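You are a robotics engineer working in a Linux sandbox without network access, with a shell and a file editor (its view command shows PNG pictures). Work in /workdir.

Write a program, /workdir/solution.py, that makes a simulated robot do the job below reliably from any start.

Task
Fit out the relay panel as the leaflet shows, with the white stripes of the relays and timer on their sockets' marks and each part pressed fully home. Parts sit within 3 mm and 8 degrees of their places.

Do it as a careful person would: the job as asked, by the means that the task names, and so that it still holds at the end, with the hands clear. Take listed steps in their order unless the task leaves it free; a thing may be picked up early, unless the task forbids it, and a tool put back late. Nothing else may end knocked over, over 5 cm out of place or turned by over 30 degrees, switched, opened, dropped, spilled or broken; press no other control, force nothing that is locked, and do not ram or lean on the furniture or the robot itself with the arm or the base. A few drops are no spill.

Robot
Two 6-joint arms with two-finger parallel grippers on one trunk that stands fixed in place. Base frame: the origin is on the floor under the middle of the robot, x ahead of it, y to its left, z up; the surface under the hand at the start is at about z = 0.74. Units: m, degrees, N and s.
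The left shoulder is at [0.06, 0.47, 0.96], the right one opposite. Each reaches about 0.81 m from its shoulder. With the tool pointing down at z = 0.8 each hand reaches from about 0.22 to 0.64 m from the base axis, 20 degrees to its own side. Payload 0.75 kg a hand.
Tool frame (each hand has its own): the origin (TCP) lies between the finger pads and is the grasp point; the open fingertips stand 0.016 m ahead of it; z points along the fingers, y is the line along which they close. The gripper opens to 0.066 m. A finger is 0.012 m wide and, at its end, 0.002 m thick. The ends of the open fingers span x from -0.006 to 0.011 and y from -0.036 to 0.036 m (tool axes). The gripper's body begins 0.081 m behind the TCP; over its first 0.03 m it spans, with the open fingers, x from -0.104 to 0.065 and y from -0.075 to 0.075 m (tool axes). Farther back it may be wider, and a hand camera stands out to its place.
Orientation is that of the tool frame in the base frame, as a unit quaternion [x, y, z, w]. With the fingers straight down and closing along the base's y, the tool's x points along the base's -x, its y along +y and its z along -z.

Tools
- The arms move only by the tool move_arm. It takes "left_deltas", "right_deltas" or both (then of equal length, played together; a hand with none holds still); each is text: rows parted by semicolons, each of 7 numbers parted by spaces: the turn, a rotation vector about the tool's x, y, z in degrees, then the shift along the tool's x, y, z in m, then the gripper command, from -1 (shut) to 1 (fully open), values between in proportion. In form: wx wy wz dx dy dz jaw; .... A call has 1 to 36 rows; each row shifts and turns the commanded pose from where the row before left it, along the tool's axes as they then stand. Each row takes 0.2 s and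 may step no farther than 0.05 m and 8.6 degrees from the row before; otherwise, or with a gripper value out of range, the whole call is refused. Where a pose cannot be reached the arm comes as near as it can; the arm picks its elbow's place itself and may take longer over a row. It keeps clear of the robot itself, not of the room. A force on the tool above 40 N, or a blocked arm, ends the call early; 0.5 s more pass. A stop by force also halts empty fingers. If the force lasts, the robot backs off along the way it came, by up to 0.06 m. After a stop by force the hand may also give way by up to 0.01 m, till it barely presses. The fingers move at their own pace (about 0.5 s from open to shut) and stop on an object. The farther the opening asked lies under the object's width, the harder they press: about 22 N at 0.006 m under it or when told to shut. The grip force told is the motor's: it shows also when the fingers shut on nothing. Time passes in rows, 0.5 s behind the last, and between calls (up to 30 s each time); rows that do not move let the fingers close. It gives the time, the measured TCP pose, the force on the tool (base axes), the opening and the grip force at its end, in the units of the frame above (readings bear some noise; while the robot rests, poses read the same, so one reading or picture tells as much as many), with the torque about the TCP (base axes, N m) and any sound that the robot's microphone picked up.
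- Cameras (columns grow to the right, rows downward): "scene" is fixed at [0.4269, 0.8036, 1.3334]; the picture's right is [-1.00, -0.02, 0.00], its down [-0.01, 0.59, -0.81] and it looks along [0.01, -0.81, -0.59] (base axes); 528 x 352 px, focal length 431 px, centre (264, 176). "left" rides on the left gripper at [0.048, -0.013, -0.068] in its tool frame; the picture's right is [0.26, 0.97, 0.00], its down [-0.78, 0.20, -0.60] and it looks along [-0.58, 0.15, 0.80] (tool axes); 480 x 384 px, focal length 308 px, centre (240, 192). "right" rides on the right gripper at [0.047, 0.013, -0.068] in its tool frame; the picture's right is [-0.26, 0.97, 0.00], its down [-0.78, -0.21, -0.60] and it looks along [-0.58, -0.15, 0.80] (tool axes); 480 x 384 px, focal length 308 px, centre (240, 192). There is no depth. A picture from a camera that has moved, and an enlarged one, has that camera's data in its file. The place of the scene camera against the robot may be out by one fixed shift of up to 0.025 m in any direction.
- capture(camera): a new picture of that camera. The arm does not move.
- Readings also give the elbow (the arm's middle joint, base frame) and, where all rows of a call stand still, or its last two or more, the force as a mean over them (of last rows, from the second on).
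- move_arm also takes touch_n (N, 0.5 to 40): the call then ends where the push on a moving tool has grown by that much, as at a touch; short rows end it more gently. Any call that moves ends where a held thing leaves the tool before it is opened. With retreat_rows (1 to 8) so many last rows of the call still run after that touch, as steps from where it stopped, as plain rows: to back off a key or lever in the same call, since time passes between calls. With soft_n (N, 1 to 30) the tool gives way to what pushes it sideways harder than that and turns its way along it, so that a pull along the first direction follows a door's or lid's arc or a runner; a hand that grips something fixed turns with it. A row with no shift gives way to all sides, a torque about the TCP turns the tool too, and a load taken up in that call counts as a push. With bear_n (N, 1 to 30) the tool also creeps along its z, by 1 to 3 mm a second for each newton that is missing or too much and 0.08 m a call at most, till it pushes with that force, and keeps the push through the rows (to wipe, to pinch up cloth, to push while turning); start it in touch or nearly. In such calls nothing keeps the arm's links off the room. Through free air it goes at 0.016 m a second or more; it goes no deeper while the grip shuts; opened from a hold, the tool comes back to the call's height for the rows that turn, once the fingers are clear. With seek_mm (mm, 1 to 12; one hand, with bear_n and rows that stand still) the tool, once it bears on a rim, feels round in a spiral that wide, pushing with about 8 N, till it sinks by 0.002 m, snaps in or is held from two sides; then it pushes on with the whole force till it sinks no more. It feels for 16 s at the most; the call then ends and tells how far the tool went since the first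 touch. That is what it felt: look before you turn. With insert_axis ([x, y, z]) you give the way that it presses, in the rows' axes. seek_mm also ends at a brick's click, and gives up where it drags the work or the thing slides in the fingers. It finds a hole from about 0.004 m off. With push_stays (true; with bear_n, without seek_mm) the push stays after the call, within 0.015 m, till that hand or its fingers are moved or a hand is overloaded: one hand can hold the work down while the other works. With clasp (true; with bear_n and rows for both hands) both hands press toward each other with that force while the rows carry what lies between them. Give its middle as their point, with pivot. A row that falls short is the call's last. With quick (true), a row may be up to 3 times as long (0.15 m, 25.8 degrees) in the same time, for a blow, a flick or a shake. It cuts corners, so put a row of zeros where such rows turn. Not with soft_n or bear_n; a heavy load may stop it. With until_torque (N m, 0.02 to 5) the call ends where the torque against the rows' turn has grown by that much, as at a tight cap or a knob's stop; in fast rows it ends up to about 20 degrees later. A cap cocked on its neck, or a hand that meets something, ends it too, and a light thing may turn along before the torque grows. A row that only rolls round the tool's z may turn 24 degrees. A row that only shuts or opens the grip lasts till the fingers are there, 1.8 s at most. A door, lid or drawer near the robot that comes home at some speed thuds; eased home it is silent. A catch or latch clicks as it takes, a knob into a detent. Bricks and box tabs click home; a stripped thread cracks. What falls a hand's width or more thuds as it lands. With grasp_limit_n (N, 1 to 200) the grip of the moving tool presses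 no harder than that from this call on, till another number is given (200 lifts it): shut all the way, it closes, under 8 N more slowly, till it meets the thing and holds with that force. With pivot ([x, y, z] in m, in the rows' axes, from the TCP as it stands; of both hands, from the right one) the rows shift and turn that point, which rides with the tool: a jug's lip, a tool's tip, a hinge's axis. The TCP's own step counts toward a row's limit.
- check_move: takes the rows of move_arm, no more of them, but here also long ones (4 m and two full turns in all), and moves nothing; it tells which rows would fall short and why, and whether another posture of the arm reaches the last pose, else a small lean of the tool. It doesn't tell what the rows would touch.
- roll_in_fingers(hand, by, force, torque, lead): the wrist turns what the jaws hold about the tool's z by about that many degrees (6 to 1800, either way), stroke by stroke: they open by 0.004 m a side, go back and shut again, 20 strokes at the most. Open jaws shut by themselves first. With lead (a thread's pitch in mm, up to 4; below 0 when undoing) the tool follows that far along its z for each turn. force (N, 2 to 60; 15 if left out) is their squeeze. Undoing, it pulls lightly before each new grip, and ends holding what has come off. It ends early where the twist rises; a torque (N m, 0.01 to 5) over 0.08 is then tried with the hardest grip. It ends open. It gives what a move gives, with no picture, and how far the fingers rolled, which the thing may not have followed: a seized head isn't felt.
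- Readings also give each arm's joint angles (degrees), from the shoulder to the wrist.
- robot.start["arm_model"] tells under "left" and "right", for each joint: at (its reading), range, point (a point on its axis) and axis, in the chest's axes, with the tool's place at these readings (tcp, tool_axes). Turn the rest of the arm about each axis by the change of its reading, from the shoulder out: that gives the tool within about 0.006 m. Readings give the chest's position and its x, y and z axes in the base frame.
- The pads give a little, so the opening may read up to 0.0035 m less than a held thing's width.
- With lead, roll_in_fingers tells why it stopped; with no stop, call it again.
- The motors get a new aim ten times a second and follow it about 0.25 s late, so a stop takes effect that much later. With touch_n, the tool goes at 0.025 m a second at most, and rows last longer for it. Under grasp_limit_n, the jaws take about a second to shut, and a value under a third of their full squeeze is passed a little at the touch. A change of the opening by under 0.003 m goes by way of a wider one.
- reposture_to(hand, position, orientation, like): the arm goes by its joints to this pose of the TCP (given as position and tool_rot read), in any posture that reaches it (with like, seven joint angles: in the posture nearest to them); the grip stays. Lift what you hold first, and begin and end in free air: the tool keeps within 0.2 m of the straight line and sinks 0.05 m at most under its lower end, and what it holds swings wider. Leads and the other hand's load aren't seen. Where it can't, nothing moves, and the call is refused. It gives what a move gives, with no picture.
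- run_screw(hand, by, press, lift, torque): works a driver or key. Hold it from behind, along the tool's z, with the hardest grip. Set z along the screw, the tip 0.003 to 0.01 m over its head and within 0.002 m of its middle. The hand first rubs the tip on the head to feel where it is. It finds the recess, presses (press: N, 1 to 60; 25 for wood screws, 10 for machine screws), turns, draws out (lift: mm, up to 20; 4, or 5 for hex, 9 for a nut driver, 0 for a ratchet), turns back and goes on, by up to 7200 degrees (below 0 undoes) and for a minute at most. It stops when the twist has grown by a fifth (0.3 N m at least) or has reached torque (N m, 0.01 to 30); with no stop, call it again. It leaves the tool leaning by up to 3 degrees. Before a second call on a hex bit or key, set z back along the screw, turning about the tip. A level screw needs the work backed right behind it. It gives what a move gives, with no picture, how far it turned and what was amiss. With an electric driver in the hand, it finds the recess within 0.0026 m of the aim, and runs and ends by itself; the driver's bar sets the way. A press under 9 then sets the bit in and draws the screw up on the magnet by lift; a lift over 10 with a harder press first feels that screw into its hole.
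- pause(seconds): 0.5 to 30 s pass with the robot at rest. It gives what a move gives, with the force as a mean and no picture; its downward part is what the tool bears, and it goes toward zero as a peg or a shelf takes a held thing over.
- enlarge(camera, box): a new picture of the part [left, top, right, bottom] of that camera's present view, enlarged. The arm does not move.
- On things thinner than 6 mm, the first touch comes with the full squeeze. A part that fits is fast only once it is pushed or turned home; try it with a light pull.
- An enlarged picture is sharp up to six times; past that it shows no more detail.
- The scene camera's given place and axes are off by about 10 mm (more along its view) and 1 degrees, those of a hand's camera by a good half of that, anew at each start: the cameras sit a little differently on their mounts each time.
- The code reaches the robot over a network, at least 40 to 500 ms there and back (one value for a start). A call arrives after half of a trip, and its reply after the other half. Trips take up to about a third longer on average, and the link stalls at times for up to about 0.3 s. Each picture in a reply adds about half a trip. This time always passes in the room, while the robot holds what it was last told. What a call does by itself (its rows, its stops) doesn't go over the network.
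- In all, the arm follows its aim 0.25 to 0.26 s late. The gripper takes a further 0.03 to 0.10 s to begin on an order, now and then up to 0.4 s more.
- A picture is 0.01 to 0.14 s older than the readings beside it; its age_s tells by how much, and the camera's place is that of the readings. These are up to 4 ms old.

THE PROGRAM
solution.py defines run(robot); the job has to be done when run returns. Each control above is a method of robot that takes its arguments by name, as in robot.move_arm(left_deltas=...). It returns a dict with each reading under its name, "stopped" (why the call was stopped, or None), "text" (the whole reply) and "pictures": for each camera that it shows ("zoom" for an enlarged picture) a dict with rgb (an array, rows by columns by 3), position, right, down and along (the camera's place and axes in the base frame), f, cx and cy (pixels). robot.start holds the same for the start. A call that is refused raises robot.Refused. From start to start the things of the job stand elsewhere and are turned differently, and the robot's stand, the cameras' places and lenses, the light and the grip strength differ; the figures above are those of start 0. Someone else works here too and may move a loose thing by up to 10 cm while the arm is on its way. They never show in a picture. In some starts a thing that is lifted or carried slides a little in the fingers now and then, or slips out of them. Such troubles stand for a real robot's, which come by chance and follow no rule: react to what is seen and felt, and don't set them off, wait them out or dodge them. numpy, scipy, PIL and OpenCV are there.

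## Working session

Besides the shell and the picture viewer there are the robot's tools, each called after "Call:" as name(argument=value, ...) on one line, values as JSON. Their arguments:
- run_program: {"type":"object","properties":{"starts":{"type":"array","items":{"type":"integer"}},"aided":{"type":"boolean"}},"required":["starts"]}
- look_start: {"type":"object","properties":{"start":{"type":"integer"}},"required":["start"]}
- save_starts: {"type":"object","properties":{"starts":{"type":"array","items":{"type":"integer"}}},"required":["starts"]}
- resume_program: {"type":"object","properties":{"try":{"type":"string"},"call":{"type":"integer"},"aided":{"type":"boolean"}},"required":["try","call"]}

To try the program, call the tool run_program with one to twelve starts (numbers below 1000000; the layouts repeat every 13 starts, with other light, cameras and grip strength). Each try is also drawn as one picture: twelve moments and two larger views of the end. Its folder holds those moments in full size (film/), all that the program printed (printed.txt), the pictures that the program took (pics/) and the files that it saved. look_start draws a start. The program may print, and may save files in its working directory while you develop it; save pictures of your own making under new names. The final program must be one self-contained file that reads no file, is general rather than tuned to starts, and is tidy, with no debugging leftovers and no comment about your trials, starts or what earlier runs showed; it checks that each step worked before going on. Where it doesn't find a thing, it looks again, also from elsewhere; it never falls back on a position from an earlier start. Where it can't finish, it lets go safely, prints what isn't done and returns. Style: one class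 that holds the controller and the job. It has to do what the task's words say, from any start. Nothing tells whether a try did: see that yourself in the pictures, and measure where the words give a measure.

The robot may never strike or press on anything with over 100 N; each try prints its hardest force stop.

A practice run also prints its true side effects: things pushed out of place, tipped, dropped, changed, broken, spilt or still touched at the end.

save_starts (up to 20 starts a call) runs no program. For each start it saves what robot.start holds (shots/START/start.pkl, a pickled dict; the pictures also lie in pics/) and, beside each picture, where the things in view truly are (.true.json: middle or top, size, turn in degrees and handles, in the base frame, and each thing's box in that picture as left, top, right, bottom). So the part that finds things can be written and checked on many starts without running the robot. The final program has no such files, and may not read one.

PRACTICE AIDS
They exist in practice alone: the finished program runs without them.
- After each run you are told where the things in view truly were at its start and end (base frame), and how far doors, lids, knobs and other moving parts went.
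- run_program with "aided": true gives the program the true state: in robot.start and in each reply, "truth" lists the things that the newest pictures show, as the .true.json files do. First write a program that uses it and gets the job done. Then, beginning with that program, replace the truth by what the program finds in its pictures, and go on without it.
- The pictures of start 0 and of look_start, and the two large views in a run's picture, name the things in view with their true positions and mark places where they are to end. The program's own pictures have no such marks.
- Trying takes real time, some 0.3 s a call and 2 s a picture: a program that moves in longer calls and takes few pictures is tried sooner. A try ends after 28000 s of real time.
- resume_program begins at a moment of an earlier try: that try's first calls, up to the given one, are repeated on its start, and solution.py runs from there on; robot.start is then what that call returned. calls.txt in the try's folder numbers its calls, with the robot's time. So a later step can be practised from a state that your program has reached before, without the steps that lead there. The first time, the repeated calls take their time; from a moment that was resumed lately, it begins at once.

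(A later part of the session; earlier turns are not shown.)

Call:
run_program(starts=[170,171,172,173,174,175,176,177,178,179,180,181])

```text
start 170: the program ran to its end; ended at 2175 s after 957 calls; force stops 0; side effects: none; picture: runs/041_start170/film.png
truly, at the start (base frame, m): blue topped relay middle [0.389, -0.057, 0.756], turned -107.0 degrees; orange relay middle [0.371, 0.242, 0.756], turned 68.0 degrees; blue topped relay middle [0.421, -0.001, 0.772], turned -119.0 degrees; grey timer middle [0.529, 0.112, 0.774], turned 81.0 degrees; green fuse middle [0.448, -0.204, 0.747], turned 103.0 degrees; green fuse middle [0.375, -0.405, 0.747], turned -42.0 degrees; red fuse middle [0.568, -0.445, 0.747], turned 127.0 degrees; clear fuse cover middle [0.555, -0.215, 0.758], turned 99.0 degrees; clear fuse cover middle [0.616, -0.342, 0.758], turned -151.0 degrees; red link plug middle [0.666, -0.129, 0.759], turned 76.0 degrees; yellow link plug middle [0.636, 0.098, 0.746], turned 119.0 degrees; blue link plug middle [0.682, 0.188, 0.759], turned 68.0 degrees; black link plug middle [0.429, 0.046, 0.751], turned 179.0 degrees; new blue coil middle [0.485, -0.46, 0.753], turned -82.0 degrees; grey arc cover middle [0.5, -0.62, 0.83], turned -90.0 degrees
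truly, at the end (base frame, m): blue topped relay middle [0.58, -0.072, 0.785], turned -90.0 degrees; orange relay middle [0.58, -0.009, 0.784], turned -90.0 degrees; blue topped relay middle [0.58, 0.053, 0.784], turned -90.0 degrees; grey timer middle [0.58, -0.133, 0.787], turned -90.0 degrees; green fuse middle [0.489, 0.022, 0.77], turned -91.0 degrees; green fuse middle [0.489, 0.062, 0.77], turned 90.0 degrees; red fuse middle [0.489, -0.018, 0.77], turned -90.0 degrees; clear fuse cover middle [0.488, 0.062, 0.776], turned 90.0 degrees; clear fuse cover middle [0.488, -0.018, 0.776], turned -90.0 degrees; clear fuse cover middle [0.488, 0.022, 0.776], turned -90.0 degrees; red link plug middle [0.512, -0.076, 0.771], turned 90.0 degrees; yellow link plug middle [0.512, -0.136, 0.771], turned -90.0 degrees; blue link plug middle [0.468, -0.076, 0.771], turned -90.0 degrees; black link plug middle [0.468, -0.136, 0.771], turned -90.0 degrees
blue relay: the part isn't where it was
All parts are fitted.

start 171: the program ran to its end; ended at 1714 s after 810 calls; force stops 0; side effects: none; picture: runs/041_start171/film.png
truly, at the start (base frame, m): blue topped relay middle [0.698, 0.194, 0.772], turned -180.0 degrees; orange relay middle [0.637, 0.227, 0.772], turned 25.0 degrees; blue topped relay middle [0.717, 0.364, 0.772], turned 73.0 degrees; grey timer middle [0.351, 0.212, 0.774], turned 149.0 degrees; green fuse middle [0.491, -0.079, 0.755], turned 92.0 degrees; green fuse middle [0.658, -0.086, 0.747], turned 166.0 degrees; red fuse middle [0.604, -0.207, 0.747], turned 167.0 degrees; clear fuse cover middle [0.658, 0.066, 0.758], turned -11.0 degrees; clear fuse cover middle [0.377, -0.15, 0.758], turned 111.0 degrees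; clear fuse cover middle [0.328, 0.094, 0.758], turned 93.0 degrees; red link plug middle [0.359, 0.354, 0.759], turned 137.0 degrees; yellow link plug middle [0.412, 0.28, 0.759], turned -50.0 degrees; blue link plug middle [0.478, 0.316, 0.759], turned -114.0 degrees; black link plug middle [0.609, 0.295, 0.759], turned -1.0 degrees; new blue coil middle [0.485, -0.26, 0.753], turned -82.0 degrees
truly, at the end (base frame, m): blue topped relay middle [0.58, 0.129, 0.784], turned -90.0 degrees; orange relay middle [0.58, 0.191, 0.784], turned -90.0 degrees; blue topped relay middle [0.58, 0.253, 0.784], turned -90.0 degrees; grey timer middle [0.58, 0.067, 0.787], turned -90.0 degrees; green fuse middle [0.489, 0.262, 0.77], turned 90.0 degrees; green fuse middle [0.488, 0.222, 0.77], turned -90.0 degrees; red fuse middle [0.489, 0.182, 0.77], turned -90.0 degrees; clear fuse cover middle [0.488, 0.182, 0.776], turned -90.0 degrees; clear fuse cover middle [0.488, 0.222, 0.776], turned 90.0 degrees; clear fuse cover middle [0.488, 0.262, 0.776], turned -90.0 degrees; red link plug middle [0.512, 0.124, 0.771], turned -90.0 degrees; yellow link plug middle [0.512, 0.064, 0.771], turned 90.0 degrees; blue link plug middle [0.468, 0.124, 0.771], turned 90.0 degrees; black link plug middle [0.468, 0.064, 0.771], turned -90.0 degrees; grey arc cover middle [0.5, -0.42, 0.83], turned -90.0 degrees; red armature middle [0.5, -0.42, 0.812], turned -90.0 degrees
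All parts are fitted.

start 172: the program ran to its end; ended at 1624 s after 805 calls; force stops 0; side effects: none; picture: runs/041_start172/film.png
truly, at the start (base frame, m): blue topped relay middle [0.296, 0.331, 0.756], turned 136.0 degrees; orange relay middle [0.679, 0.34, 0.772], turned 41.0 degrees; blue topped relay middle [0.397, 0.281, 0.756], turned 57.0 degrees; grey timer middle [0.475, 0.213, 0.768], turned 90.0 degrees; green fuse middle [0.354, 0.038, 0.747], turned 82.0 degrees; green fuse middle [0.387, 0.117, 0.747], turned 51.0 degrees; red fuse middle [0.377, -0.042, 0.747], turned 172.0 degrees; clear fuse cover middle [0.543, -0.098, 0.758], turned -87.0 degrees; clear fuse cover middle [0.296, -0.13, 0.758], turned 164.0 degrees; clear fuse cover middle [0.407, -0.301, 0.758], turned 10.0 degrees; red link plug middle [0.541, 0.206, 0.759], turned 118.0 degrees; yellow link plug middle [0.66, 0.124, 0.759], turned -67.0 degrees; blue link plug middle [0.692, 0.397, 0.759], turned 175.0 degrees; black link plug middle [0.3, 0.162, 0.759], turned 163.0 degrees; new blue coil middle [0.485, -0.36, 0.753], turned -82.0 degrees
truly, at the end (base frame, m): blue topped relay middle [0.58, 0.029, 0.784], turned -90.0 degrees; orange relay middle [0.58, 0.091, 0.784], turned -90.0 degrees; blue topped relay middle [0.58, 0.153, 0.784], turned -90.0 degrees; grey timer middle [0.58, -0.033, 0.786], turned -90.0 degrees; green fuse middle [0.489, 0.162, 0.77], turned 90.0 degrees; green fuse middle [0.489, 0.122, 0.77], turned 90.0 degrees; red fuse middle [0.489, 0.082, 0.77], turned -90.0 degrees; clear fuse cover middle [0.488, 0.082, 0.776], turned -89.0 degrees; clear fuse cover middle [0.488, 0.162, 0.776], turned -90.0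 degrees; clear fuse cover middle [0.488, 0.122, 0.776], turned -90.0 degrees; red link plug middle [0.512, 0.024, 0.771], turned 90.0 degrees; yellow link plug middle [0.512, -0.036, 0.771], turned -90.0 degrees; blue link plug middle [0.468, 0.024, 0.771], turned 90.0 degrees; black link plug middle [0.468, -0.036, 0.771], turned -90.0 degrees
All parts are fitted.

start 173: the program ran to its end; ended at 1884 s after 894 calls; force stops 0; side effects: none; picture: runs/041_start173/film.png
truly, at the start (base frame, m): blue topped relay middle [0.387, 0.117, 0.756], turned -85.0 degrees; orange relay middle [0.32, 0.307, 0.772], turned 23.0 degrees; blue topped relay middle [0.633, -0.003, 0.772], turned -141.0 degrees; grey timer middle [0.348, 0.241, 0.774], turned -122.0 degrees; green fuse middle [0.569, -0.213, 0.747], turned 149.0 degrees; green fuse middle [0.556, -0.106, 0.747], turned 62.0 degrees; red fuse middle [0.309, -0.12, 0.747], turned -169.0 degrees; clear fuse cover middle [0.307, -0.199, 0.758], turned -36.0 degrees; clear fuse cover middle [0.412, -0.296, 0.758], turned -145.0 degrees; clear fuse cover middle [0.338, 0.004, 0.758], turned -18.0 degrees; red link plug middle [0.417, 0.376, 0.759], turned 128.0 degrees; yellow link plug middle [0.714, 0.347, 0.759], turned -159.0 degrees; blue link plug middle [0.659, 0.174, 0.759], turned -141.0 degrees; black link plug middle [0.66, 0.308, 0.746], turned -35.0 degrees
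truly, at the end (base frame, m): blue topped relay middle [0.58, 0.153, 0.785], turned -90.0 degrees; orange relay middle [0.579, 0.091, 0.785], turned -90.0 degrees; blue topped relay middle [0.58, 0.029, 0.785], turned -90.0 degrees; grey timer middle [0.58, -0.033, 0.787], turned -90.0 degrees; green fuse middle [0.489, 0.162, 0.77], turned -90.0 degrees; green fuse middle [0.489, 0.122, 0.77], turned 90.0 degrees; red fuse middle [0.489, 0.082, 0.77], turned -90.0 degrees; clear fuse cover middle [0.488, 0.082, 0.776], turned -90.0 degrees; clear fuse cover middle [0.488, 0.122, 0.776], turned -90.0 degrees; clear fuse cover middle [0.488, 0.162, 0.776], turned -90.0 degrees; red link plug middle [0.512, 0.024, 0.771], turned -90.0 degrees; yellow link plug middle [0.512, -0.036, 0.771], turned 90.0 degrees; blue link plug middle [0.468, 0.024, 0.77], turned -90.0 degrees; black link plug middle [0.468, -0.036, 0.771], turned -90.0 degrees
orange relay: the part slipped out of the fingers
All parts are fitted.

start 174: the program ran to its end; ended at 1400 s after 572 calls; force stops 0; side effects: none; picture: runs/041_start174/film.png
truly, at the start (base frame, m): blue topped relay middle [0.322, 0.125, 0.772], turned 57.0 degrees; orange relay middle [0.354, 0.022, 0.772], turned 92.0 degrees; blue topped relay middle [0.397, 0.39, 0.772], turned 51.0 degrees; grey timer middle [0.688, 0.125, 0.756], turned 177.0 degrees; green fuse middle [0.648, -0.148, 0.747], turned -70.0 degrees; green fuse middle [0.564, -0.107, 0.747], turned 65.0 degrees; red fuse middle [0.428, -0.045, 0.752], turned 104.0 degrees; clear fuse cover middle [0.563, -0.179, 0.758], turned 102.0 degrees; clear fuse cover middle [0.641, -0.079, 0.758], turned 178.0 degrees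; clear fuse cover middle [0.544, -0.255, 0.758], turned 167.0 degrees; red link plug middle [0.618, 0.214, 0.762], turned 0.0 degrees; yellow link plug middle [0.383, 0.144, 0.759], turned 27.0 degrees; blue link plug middle [0.446, 0.204, 0.759], turned 46.0 degrees; black link plug middle [0.353, 0.223, 0.759], turned 50.0 degrees
truly, at the end (base frame, m): blue topped relay middle [0.322, 0.125, 0.772], turned 57.0 degrees; orange relay middle [0.354, 0.022, 0.772], turned 92.0 degrees; blue topped relay middle [0.397, 0.39, 0.772], turned 51.0 degrees; grey timer middle [0.688, 0.125, 0.756], turned 177.0 degrees; green fuse middle [0.489, 0.162, 0.77], turned -90.0 degrees; green fuse middle [0.489, 0.122, 0.77], turned -90.0 degrees; red fuse middle [0.489, 0.082, 0.77], turned -90.0 degrees; clear fuse cover middle [0.488, 0.122, 0.776], turned -90.0 degrees; clear fuse cover middle [0.708, -0.033, 0.758], turned 168.0 degrees; clear fuse cover middle [0.488, 0.162, 0.776], turned 90.0 degrees; red link plug middle [0.618, 0.214, 0.762], turned 0.0 degrees; yellow link plug middle [0.383, 0.144, 0.759], turned 27.0 degrees; blue link plug middle [0.446, 0.204, 0.759], turned 46.0 degrees; black link plug middle [0.353, 0.223, 0.759], turned 50.0 degrees; new blue coil middle [0.485, -0.36, 0.753], turned -82.0 degrees
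fuse cover: the part isn't where it was
fuse cover: no grasp and no fingertip reaches the part
fuse cover: no grasp and no fingertip reaches the part
fuse cover: no grasp and no fingertip reaches the part
fuse cover: no grasp and no fingertip reaches the part
fuse cover: no grasp and no fingertip reaches the part
fuse cover: no grasp and no fingertip reaches the part
fuse cover: no grasp and no fingertip reaches the part
fuse cover: no grasp and no fingertip reaches the part
fuse cover: no grasp and no fingertip reaches the part
fuse cover: no grasp and no fingertip reaches the part
fuse cover: no grasp and no fingertip reaches the part
fuse cover: no grasp and no fingertip reaches the part
fuse cover: no grasp and no fingertip reaches the part
fuse cover: no grasp and no fingertip reaches the part
fuse cover: no grasp and no fingertip reaches the part
fuse cover: no grasp and no fingertip reaches the part
fuse cover: no grasp and no fingertip reaches the part
fuse cover: no grasp and no fingertip reaches the part
fuse cover: no grasp and no fingertip reaches the part
fuse cover: no grasp and no fingertip reaches the part
fuse cover: no grasp and no fingertip reaches the part
fuse cover: no grasp and no fingertip reaches the part
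fuse cover: no grasp and no fingertip reaches the part
Stopped: the fuse cover can't be fitted
Not fitted: fuse cover, red plug, yellow plug, blue plug, black plug, blue relay, orange relay, timer

start 175: the program ran to its end; ended at 1770 s after 869 calls; force stops 0; side effects: none; picture: runs/041_start175/film.png
truly, at the start (base frame, m): blue topped relay middle [0.321, 0.126, 0.772], turned 102.0 degrees; orange relay middle [0.661, 0.422, 0.772], turned -33.0 degrees; blue topped relay middle [0.588, 0.105, 0.772], turned 58.0 degrees; grey timer middle [0.628, 0.178, 0.756], turned 75.0 degrees; green fuse middle [0.346, -0.219, 0.747], turned 62.0 degrees; green fuse middle [0.328, 0.019, 0.747], turned 2.0 degrees; red fuse middle [0.451, 0.102, 0.755], turned 87.0 degrees; clear fuse cover middle [0.288, -0.037, 0.758], turned 79.0 degrees; clear fuse cover middle [0.526, -0.168, 0.758], turned 23.0 degrees; clear fuse cover middle [0.61, -0.056, 0.758], turned -160.0 degrees; red link plug middle [0.757, 0.284, 0.759], turned -22.0 degrees; yellow link plug middle [0.38, 0.146, 0.759], turned 158.0 degrees; blue link plug middle [0.336, 0.241, 0.759], turned -22.0 degrees; black link plug middle [0.386, 0.246, 0.759], turned 60.0 degrees; new blue coil middle [0.435, -0.31, 0.753], turned -82.0 degrees; blue work shirt middle [0.467, 0.673, 0.784], its own corners (two of the hem, then the upper outer ends) [[0.373, 0.665, 0.744], [0.477, 0.692, 0.742], [0.386, 0.544, 0.752], [0.398, 0.732, 0.741]], the middle of its top edge [0.577, 0.641, 0.744], 12% lying open
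truly, at the end (base frame, m): blue topped relay middle [0.53, 0.203, 0.784], turned -90.0 degrees; orange relay middle [0.529, 0.141, 0.785], turned -90.0 degrees; blue topped relay middle [0.53, 0.079, 0.784], turned -90.0 degrees; grey timer middle [0.53, 0.017, 0.787], turned -90.0 degrees; green fuse middle [0.439, 0.172, 0.77], turned -90.0 degrees; green fuse middle [0.439, 0.212, 0.77], turned 90.0 degrees; red fuse middle [0.438, 0.132, 0.77], turned -90.0 degrees; clear fuse cover middle [0.438, 0.212, 0.776], turned -90.0 degrees; clear fuse cover middle [0.438, 0.172, 0.776], turned 90.0 degrees; clear fuse cover middle [0.438, 0.132, 0.776], turned -90.0 degrees; red link plug middle [0.462, 0.074, 0.771], turned -90.0 degrees; yellow link plug middle [0.462, 0.014, 0.771], turned 90.0 degrees; blue link plug middle [0.418, 0.074, 0.771], turned 90.0 degrees; black link plug middle [0.418, 0.014, 0.771], turned 90.0 degrees; grey arc cover middle [0.45, -0.47, 0.83], turned -90.0 degrees; red armature middle [0.45, -0.47, 0.812], turned -90.0 degrees
fuse cover: the part isn't where it was
All parts are fitted.

start 176: the program ran to its end; ended at 1620 s after 796 calls; force stops 0; side effects: none; picture: runs/041_start176/film.png
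truly, at the start (base frame, m): blue topped relay middle [0.63, 0.146, 0.772], turned 98.0 degrees; orange relay middle [0.619, -0.057, 0.772], turned 84.0 degrees; blue topped relay middle [0.632, 0.073, 0.772], turned 16.0 degrees; grey timer middle [0.547, -0.06, 0.77], turned -160.0 degrees; green fuse middle [0.353, -0.236, 0.747], turned -3.0 degrees; green fuse middle [0.459, -0.538, 0.747], turned 13.0 degrees; red fuse middle [0.624, -0.114, 0.747], turned 53.0 degrees; clear fuse cover middle [0.302, -0.468, 0.758], turned 80.0 degrees; clear fuse cover middle [0.53, -0.51, 0.758], turned 143.0 degrees; clear fuse cover middle [0.615, -0.354, 0.758], turned -166.0 degrees; red link plug middle [0.347, -0.069, 0.759], turned -86.0 degrees; yellow link plug middle [0.539, -0.372, 0.759], turned -26.0 degrees; blue link plug middle [0.309, 0.071, 0.759], turned -177.0 degrees; black link plug middle [0.492, 0.127, 0.759], turned 67.0 degrees; blue work shirt middle [0.467, 0.373, 0.784], its own corners (two of the hem, then the upper outer ends) [[0.373, 0.365, 0.744], [0.477, 0.392, 0.742], [0.386, 0.244, 0.752], [0.398, 0.432, 0.741]], the middle of its top edge [0.577, 0.341, 0.744], 12% lying open
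truly, at the end (base frame, m): blue topped relay middle [0.53, -0.097, 0.784], turned -90.0 degrees; orange relay middle [0.53, -0.159, 0.784], turned -90.0 degrees; blue topped relay middle [0.53, -0.221, 0.784], turned -90.0 degrees; grey timer middle [0.53, -0.283, 0.787], turned -90.0 degrees; green fuse middle [0.439, -0.088, 0.77], turned 90.0 degrees; green fuse middle [0.439, -0.128, 0.77], turned 90.0 degrees; red fuse middle [0.439, -0.168, 0.77], turned -90.0 degrees; clear fuse cover middle [0.438, -0.128, 0.776], turned -90.0 degrees; clear fuse cover middle [0.438, -0.088, 0.776], turned 90.0 degrees; clear fuse cover middle [0.438, -0.168, 0.776], turned -90.0 degrees; red link plug middle [0.462, -0.226, 0.771], turned -90.0 degrees; yellow link plug middle [0.462, -0.286, 0.771], turned -90.0 degrees; blue link plug middle [0.418, -0.226, 0.771], turned -90.0 degrees; black link plug middle [0.418, -0.286, 0.77], turned 90.0 degrees; blue work shirt middle [0.467, 0.373, 0.784], its own corners (two of the hem, then the upper outer ends) [[0.373, 0.365, 0.744], [0.477, 0.392, 0.742], [0.386, 0.244, 0.752], [0.398, 0.432, 0.741]], the middle of its top edge [0.577, 0.341, 0.744], 12% lying open
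All parts are fitted.

start 177: the program ran to its end; ended at 1484 s after 717 calls; force stops 0; side effects: none; picture: runs/041_start177/film.png
truly, at the start (base frame, m): blue topped relay middle [0.602, -0.068, 0.772], turned 153.0 degrees; orange relay middle [0.612, 0.234, 0.772], turned -34.0 degrees; blue topped relay middle [0.582, 0.069, 0.772], turned -20.0 degrees; grey timer middle [0.33, 0.059, 0.774], turned -161.0 degrees; green fuse middle [0.526, -0.25, 0.747], turned 65.0 degrees; green fuse middle [0.369, 0.211, 0.747], turned 108.0 degrees; red fuse middle [0.275, -0.17, 0.747], turned -17.0 degrees; clear fuse cover middle [0.341, -0.259, 0.758], turned 6.0 degrees; clear fuse cover middle [0.326, -0.047, 0.758], turned 14.0 degrees; clear fuse cover middle [0.637, -0.15, 0.758], turned 42.0 degrees; red link plug middle [0.621, 0.16, 0.759], turned -109.0 degrees; yellow link plug middle [0.396, 0.374, 0.759], turned 127.0 degrees; blue link plug middle [0.309, 0.333, 0.759], turned -75.0 degrees; black link plug middle [0.485, 0.215, 0.759], turned 33.0 degrees; new blue coil middle [0.435, -0.36, 0.753], turned -82.0 degrees
truly, at the end (base frame, m): blue topped relay middle [0.529, 0.029, 0.785], turned -90.0 degrees; orange relay middle [0.53, 0.091, 0.784], turned -90.0 degrees; blue topped relay middle [0.53, 0.153, 0.784], turned -90.0 degrees; grey timer middle [0.53, -0.033, 0.787], turned -90.0 degrees; green fuse middle [0.439, 0.122, 0.77], turned 90.0 degrees; green fuse middle [0.439, 0.162, 0.77], turned 90.0 degrees; red fuse middle [0.439, 0.082, 0.77], turned 90.0 degrees; clear fuse cover middle [0.438, 0.122, 0.776], turned 90.0 degrees; clear fuse cover middle [0.438, 0.162, 0.776], turned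 90.0 degrees; clear fuse cover middle [0.438, 0.082, 0.776], turned 90.0 degrees; red link plug middle [0.462, 0.024, 0.771], turned -90.0 degrees; yellow link plug middle [0.462, -0.036, 0.771], turned -90.0 degrees; blue link plug middle [0.418, 0.024, 0.771], turned 90.0 degrees; black link plug middle [0.418, -0.036, 0.771], turned -90.0 degrees; grey arc cover middle [0.45, -0.52, 0.83], turned -90.0 degrees; new blue coil middle [0.435, -0.36, 0.753], turned -82.0 degrees
fuse cover: stopped in row 1 (right hand): the held thing left the tool; the commanded pose is now the measured one
blue relay: the part isn't where it was
All parts are fitted.

start 178: the program ran to its end; ended at 1677 s after 787 calls; force stops 0; side effects: none; picture: runs/041_start178/film.png
truly, at the start (base frame, m): blue topped relay middle [0.517, 0.228, 0.756], turned 22.0 degrees; orange relay middle [0.346, 0.077, 0.772], turned -147.0 degrees; blue topped relay middle [0.397, -0.061, 0.772], turned -126.0 degrees; grey timer middle [0.574, 0.023, 0.768], turned 0.0 degrees; green fuse middle [0.427, -0.147, 0.752], turned 125.0 degrees; green fuse middle [0.386, -0.424, 0.747], turned -137.0 degrees; red fuse middle [0.291, -0.246, 0.747], turned 97.0 degrees; clear fuse cover middle [0.546, -0.463, 0.758], turned 102.0 degrees; clear fuse cover middle [0.391, -0.279, 0.758], turned -45.0 degrees; clear fuse cover middle [0.611, -0.329, 0.758], turned -117.0 degrees; red link plug middle [0.309, -0.133, 0.759], turned -26.0 degrees; yellow link plug middle [0.349, -0.082, 0.759], turned -101.0 degrees; blue link plug middle [0.514, 0.012, 0.749], turned -22.0 degrees; black link plug middle [0.665, -0.154, 0.759], turned -8.0 degrees; new blue coil middle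 [0.485, -0.56, 0.753], turned -82.0 degrees; blue work shirt middle [0.517, 0.423, 0.784], its own corners (two of the hem, then the upper outer ends) [[0.423, 0.415, 0.744], [0.527, 0.442, 0.742], [0.436, 0.294, 0.752], [0.448, 0.482, 0.741]], the middle of its top edge [0.627, 0.391, 0.744], 12% lying open
truly, at the end (base frame, m): blue topped relay middle [0.58, -0.171, 0.785], turned -90.0 degrees; orange relay middle [0.581, -0.109, 0.785], turned -90.0 degrees; blue topped relay middle [0.58, -0.047, 0.784], turned -90.0 degrees; grey timer middle [0.58, -0.233, 0.786], turned -90.0 degrees; green fuse middle [0.489, -0.078, 0.77], turned 90.0 degrees; green fuse middle [0.489, -0.038, 0.77], turned 90.0 degrees; red fuse middle [0.489, -0.118, 0.77], turned -90.0 degrees; clear fuse cover middle [0.488, -0.118, 0.776], turned -90.0 degrees; clear fuse cover middle [0.488, -0.078, 0.776], turned 90.0 degrees; clear fuse cover middle [0.488, -0.038, 0.776], turned -90.0 degrees; red link plug middle [0.512, -0.176, 0.771], turned 90.0 degrees; yellow link plug middle [0.512, -0.236, 0.771], turned 90.0 degrees; blue link plug middle [0.468, -0.176, 0.771], turned -90.0 degrees; black link plug middle [0.468, -0.236, 0.771], turned 90.0 degrees
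orange relay: the part isn't where it was
All parts are fitted.

start 179: the program ran to its end; ended at 1614 s after 777 calls; force stops 0; side effects: none; picture: runs/041_start179/film.png
truly, at the start (base frame, m): blue topped relay middle [0.705, 0.198, 0.772], turned 76.0 degrees; orange relay middle [0.637, 0.074, 0.772], turned -100.0 degrees; blue topped relay middle [0.411, 0.063, 0.772], turned -178.0 degrees; grey timer middle [0.316, 0.065, 0.774], turned 133.0 degrees; green fuse middle [0.609, -0.378, 0.747], turned -120.0 degrees; green fuse middle [0.311, -0.441, 0.747], turned 139.0 degrees; red fuse middle [0.359, -0.325, 0.747], turned -9.0 degrees; clear fuse cover middle [0.357, -0.078, 0.758], turned 89.0 degrees; clear fuse cover middle [0.506, -0.325, 0.758], turned -152.0 degrees; clear fuse cover middle [0.631, -0.271, 0.758], turned 173.0 degrees; red link plug middle [0.617, 0.135, 0.759], turned -179.0 degrees; yellow link plug middle [0.587, -0.122, 0.759], turned 149.0 degrees; blue link plug middle [0.3, 0.169, 0.759], turned -135.0 degrees; black link plug middle [0.634, -0.039, 0.759], turned -71.0 degrees; blue work shirt middle [0.467, 0.473, 0.784], its own corners (two of the hem, then the upper outer ends) [[0.373, 0.465, 0.744], [0.477, 0.492, 0.742], [0.386, 0.344, 0.752], [0.398, 0.532, 0.741]], the middle of its top edge [0.577, 0.441, 0.744], 12% lying open
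truly, at the end (base frame, m): blue topped relay middle [0.53, -0.121, 0.784], turned -90.0 degrees; orange relay middle [0.53, -0.059, 0.784], turned -90.0 degrees; blue topped relay middle [0.53, 0.003, 0.784], turned -90.0 degrees; grey timer middle [0.529, -0.183, 0.787], turned -90.0 degrees; green fuse middle [0.439, 0.012, 0.77], turned -90.0 degrees; green fuse middle [0.439, -0.028, 0.77], turned -90.0 degrees; red fuse middle [0.439, -0.068, 0.77], turned 90.0 degrees; clear fuse cover middle [0.438, -0.028, 0.776], turned 90.0 degrees; clear fuse cover middle [0.438, 0.012, 0.776], turned 90.0 degrees; clear fuse cover middle [0.438, -0.068, 0.776], turned -90.0 degrees; red link plug middle [0.462, -0.126, 0.771], turned -90.0 degrees; yellow link plug middle [0.462, -0.186, 0.771], turned 90.0 degrees; blue link plug middle [0.418, -0.126, 0.771], turned -90.0 degrees; black link plug middle [0.418, -0.186, 0.77], turned -90.0 degrees; blue work shirt middle [0.467, 0.473, 0.784], its own corners (two of the hem, then the upper outer ends) [[0.373, 0.465, 0.744], [0.477, 0.492, 0.742], [0.386, 0.344, 0.752], [0.398, 0.532, 0.741]], the middle of its top edge [0.577, 0.441, 0.744], 12% lying open
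All parts are fitted.

start 180: the program ran to its end; ended at 2192 s after 996 calls; force stops 0; side effects: none; picture: runs/041_start180/film.png
truly, at the start (base frame, m): blue topped relay middle [0.476, 0.066, 0.772], turned 147.0 degrees; orange relay middle [0.544, 0.375, 0.756], turned 64.0 degrees; blue topped relay middle [0.35, 0.154, 0.772], turned -117.0 degrees; grey timer middle [0.652, 0.376, 0.756], turned -16.0 degrees; green fuse middle [0.539, -0.128, 0.747], turned 89.0 degrees; green fuse middle [0.407, -0.166, 0.747], turned 35.0 degrees; red fuse middle [0.587, -0.295, 0.747], turned 16.0 degrees; clear fuse cover middle [0.446, -0.26, 0.758], turned 11.0 degrees; clear fuse cover middle [0.637, -0.187, 0.758], turned -86.0 degrees; clear fuse cover middle [0.454, -0.384, 0.758], turned -91.0 degrees; red link plug middle [0.436, 0.3, 0.759], turned 126.0 degrees; yellow link plug middle [0.654, -0.14, 0.759], turned 74.0 degrees; blue link plug middle [0.722, 0.298, 0.759], turned -64.0 degrees; black link plug middle [0.481, -0.007, 0.759], turned -111.0 degrees
truly, at the end (base frame, m): blue topped relay middle [0.63, 0.103, 0.784], turned -90.0 degrees; orange relay middle [0.629, 0.042, 0.785], turned -90.0 degrees; blue topped relay middle [0.63, -0.021, 0.785], turned -90.0 degrees; grey timer middle [0.63, -0.083, 0.787], turned -90.0 degrees; green fuse middle [0.539, 0.072, 0.77], turned -90.0 degrees; green fuse middle [0.539, 0.112, 0.77], turned 90.0 degrees; red fuse middle [0.539, 0.032, 0.77], turned 90.0 degrees; clear fuse cover middle [0.538, 0.112, 0.776], turned 90.0 degrees; clear fuse cover middle [0.538, 0.032, 0.776], turned -90.0 degrees; clear fuse cover middle [0.538, 0.072, 0.776],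 turned 90.0 degrees; red link plug middle [0.562, -0.026, 0.771], turned 90.0 degrees; yellow link plug middle [0.562, -0.086, 0.771], turned 90.0 degrees; blue link plug middle [0.518, -0.026, 0.771], turned -90.0 degrees; black link plug middle [0.518, -0.086, 0.771], turned -90.0 degrees
All parts are fitted.

start 181: the program ran to its end; ended at 1930 s after 833 calls; force stops 0; side effects: none; picture: runs/041_start181/film.png
truly, at the start (base frame, m): blue topped relay middle [0.363, 0.265, 0.772], turned -129.0 degrees; orange relay middle [0.545, 0.375, 0.756], turned -116.0 degrees; blue topped relay middle [0.469, 0.212, 0.777], turned -90.0 degrees; grey timer middle [0.631, 0.119, 0.774], turned -74.0 degrees; green fuse middle [0.604, -0.156, 0.747], turned -13.0 degrees; green fuse middle [0.583, -0.335, 0.747], turned -177.0 degrees; red fuse middle [0.397, -0.136, 0.747], turned -13.0 degrees; clear fuse cover middle [0.407, 0.015, 0.758], turned -134.0 degrees; clear fuse cover middle [0.645, -0.261, 0.758], turned 4.0 degrees; clear fuse cover middle [0.331, -0.316, 0.758], turned -88.0 degrees; red link plug middle [0.671, 0.293, 0.759], turned -103.0 degrees; yellow link plug middle [0.652, -0.128, 0.759], turned 77.0 degrees; blue link plug middle [0.465, 0.15, 0.759], turned -25.0 degrees; black link plug middle [0.312, 0.066, 0.759], turned 125.0 degrees; new blue coil middle [0.485, -0.41, 0.753], turned -82.0 degrees
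truly, at the end (base frame, m): blue topped relay middle [0.579, -0.022, 0.785], turned -90.0 degrees; orange relay middle [0.58, 0.041, 0.785], turned -90.0 degrees; blue topped relay middle [0.58, 0.103, 0.785], turned -90.0 degrees; grey timer middle [0.58, -0.082, 0.787], turned -90.0 degrees; green fuse middle [0.489, 0.072, 0.77], turned -90.0 degrees; green fuse middle [0.489, 0.112, 0.77], turned 90.0 degrees; red fuse middle [0.489, 0.032, 0.77], turned 90.0 degrees; clear fuse cover middle [0.488, 0.112, 0.776], turned -91.0 degrees; clear fuse cover middle [0.488, 0.032, 0.776], turned 91.0 degrees; clear fuse cover middle [0.488, 0.072, 0.776], turned 90.0 degrees; red link plug middle [0.512, -0.026, 0.771], turned -90.0 degrees; yellow link plug middle [0.512, -0.086, 0.771], turned 90.0 degrees; blue link plug middle [0.468, -0.026, 0.771], turned -90.0 degrees; black link plug middle [0.468, -0.086, 0.771], turned 90.0 degrees
All parts are fitted.
```

```bash
cd /workdir; ls; ls runs | tail -15; ls runs/041_start174; cat runs/041_start174/printed.txt | head -60; wc -l solution.py src/*; cmp solution.py keep/solution041.py && echo same
```

```text
dev
keep
pics
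runs
shots
solution.py
src
start0
view
040_start167
040_start168
040_start169
041_start170
041_start171
041_start172
041_start173
041_start174
041_start175
041_start176
041_start177
041_start178
041_start179
041_start180
041_start181
calls.txt
film
film.png
pics
printed.txt
solution.py
fuse cover: the part isn't where it was
fuse cover: no grasp and no fingertip reaches the part
fuse cover: no grasp and no fingertip reaches the part
fuse cover: no grasp and no fingertip reaches the part
fuse cover: no grasp and no fingertip reaches the part
fuse cover: no grasp and no fingertip reaches the part
fuse cover: no grasp and no fingertip reaches the part
fuse cover: no grasp and no fingertip reaches the part
fuse cover: no grasp and no fingertip reaches the part
fuse cover: no grasp and no fingertip reaches the part
fuse cover: no grasp and no fingertip reaches the part
fuse cover: no grasp and no fingertip reaches the part
fuse cover: no grasp and no fingertip reaches the part
fuse cover: no grasp and no fingertip reaches the part
fuse cover: no grasp and no fingertip reaches the part
fuse cover: no grasp and no fingertip reaches the part
fuse cover: no grasp and no fingertip reaches the part
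fuse cover: no grasp and no fingertip reaches the part
fuse cover: no grasp and no fingertip reaches the part
fuse cover: no grasp and no fingertip reaches the part
fuse cover: no grasp and no fingertip reaches the part
fuse cover: no grasp and no fingertip reaches the part
fuse cover: no grasp and no fingertip reaches the part
fuse cover: no grasp and no fingertip reaches the part
Stopped: the fuse cover can't be fitted
Not fitted: fuse cover, red plug, yellow plug, blue plug, black plug, blue relay, orange relay, timer
  2259 solution.py
   201 src/a_geom.py
   138 src/b_models.py
   236 src/c_vision.py
   173 src/d_arm.py
   124 src/d_map.py
   314 src/e_find.py
    86 src/e_plan.py
   309 src/f_grasp.py
   708 src/g_control.py
  4548 total
same
```

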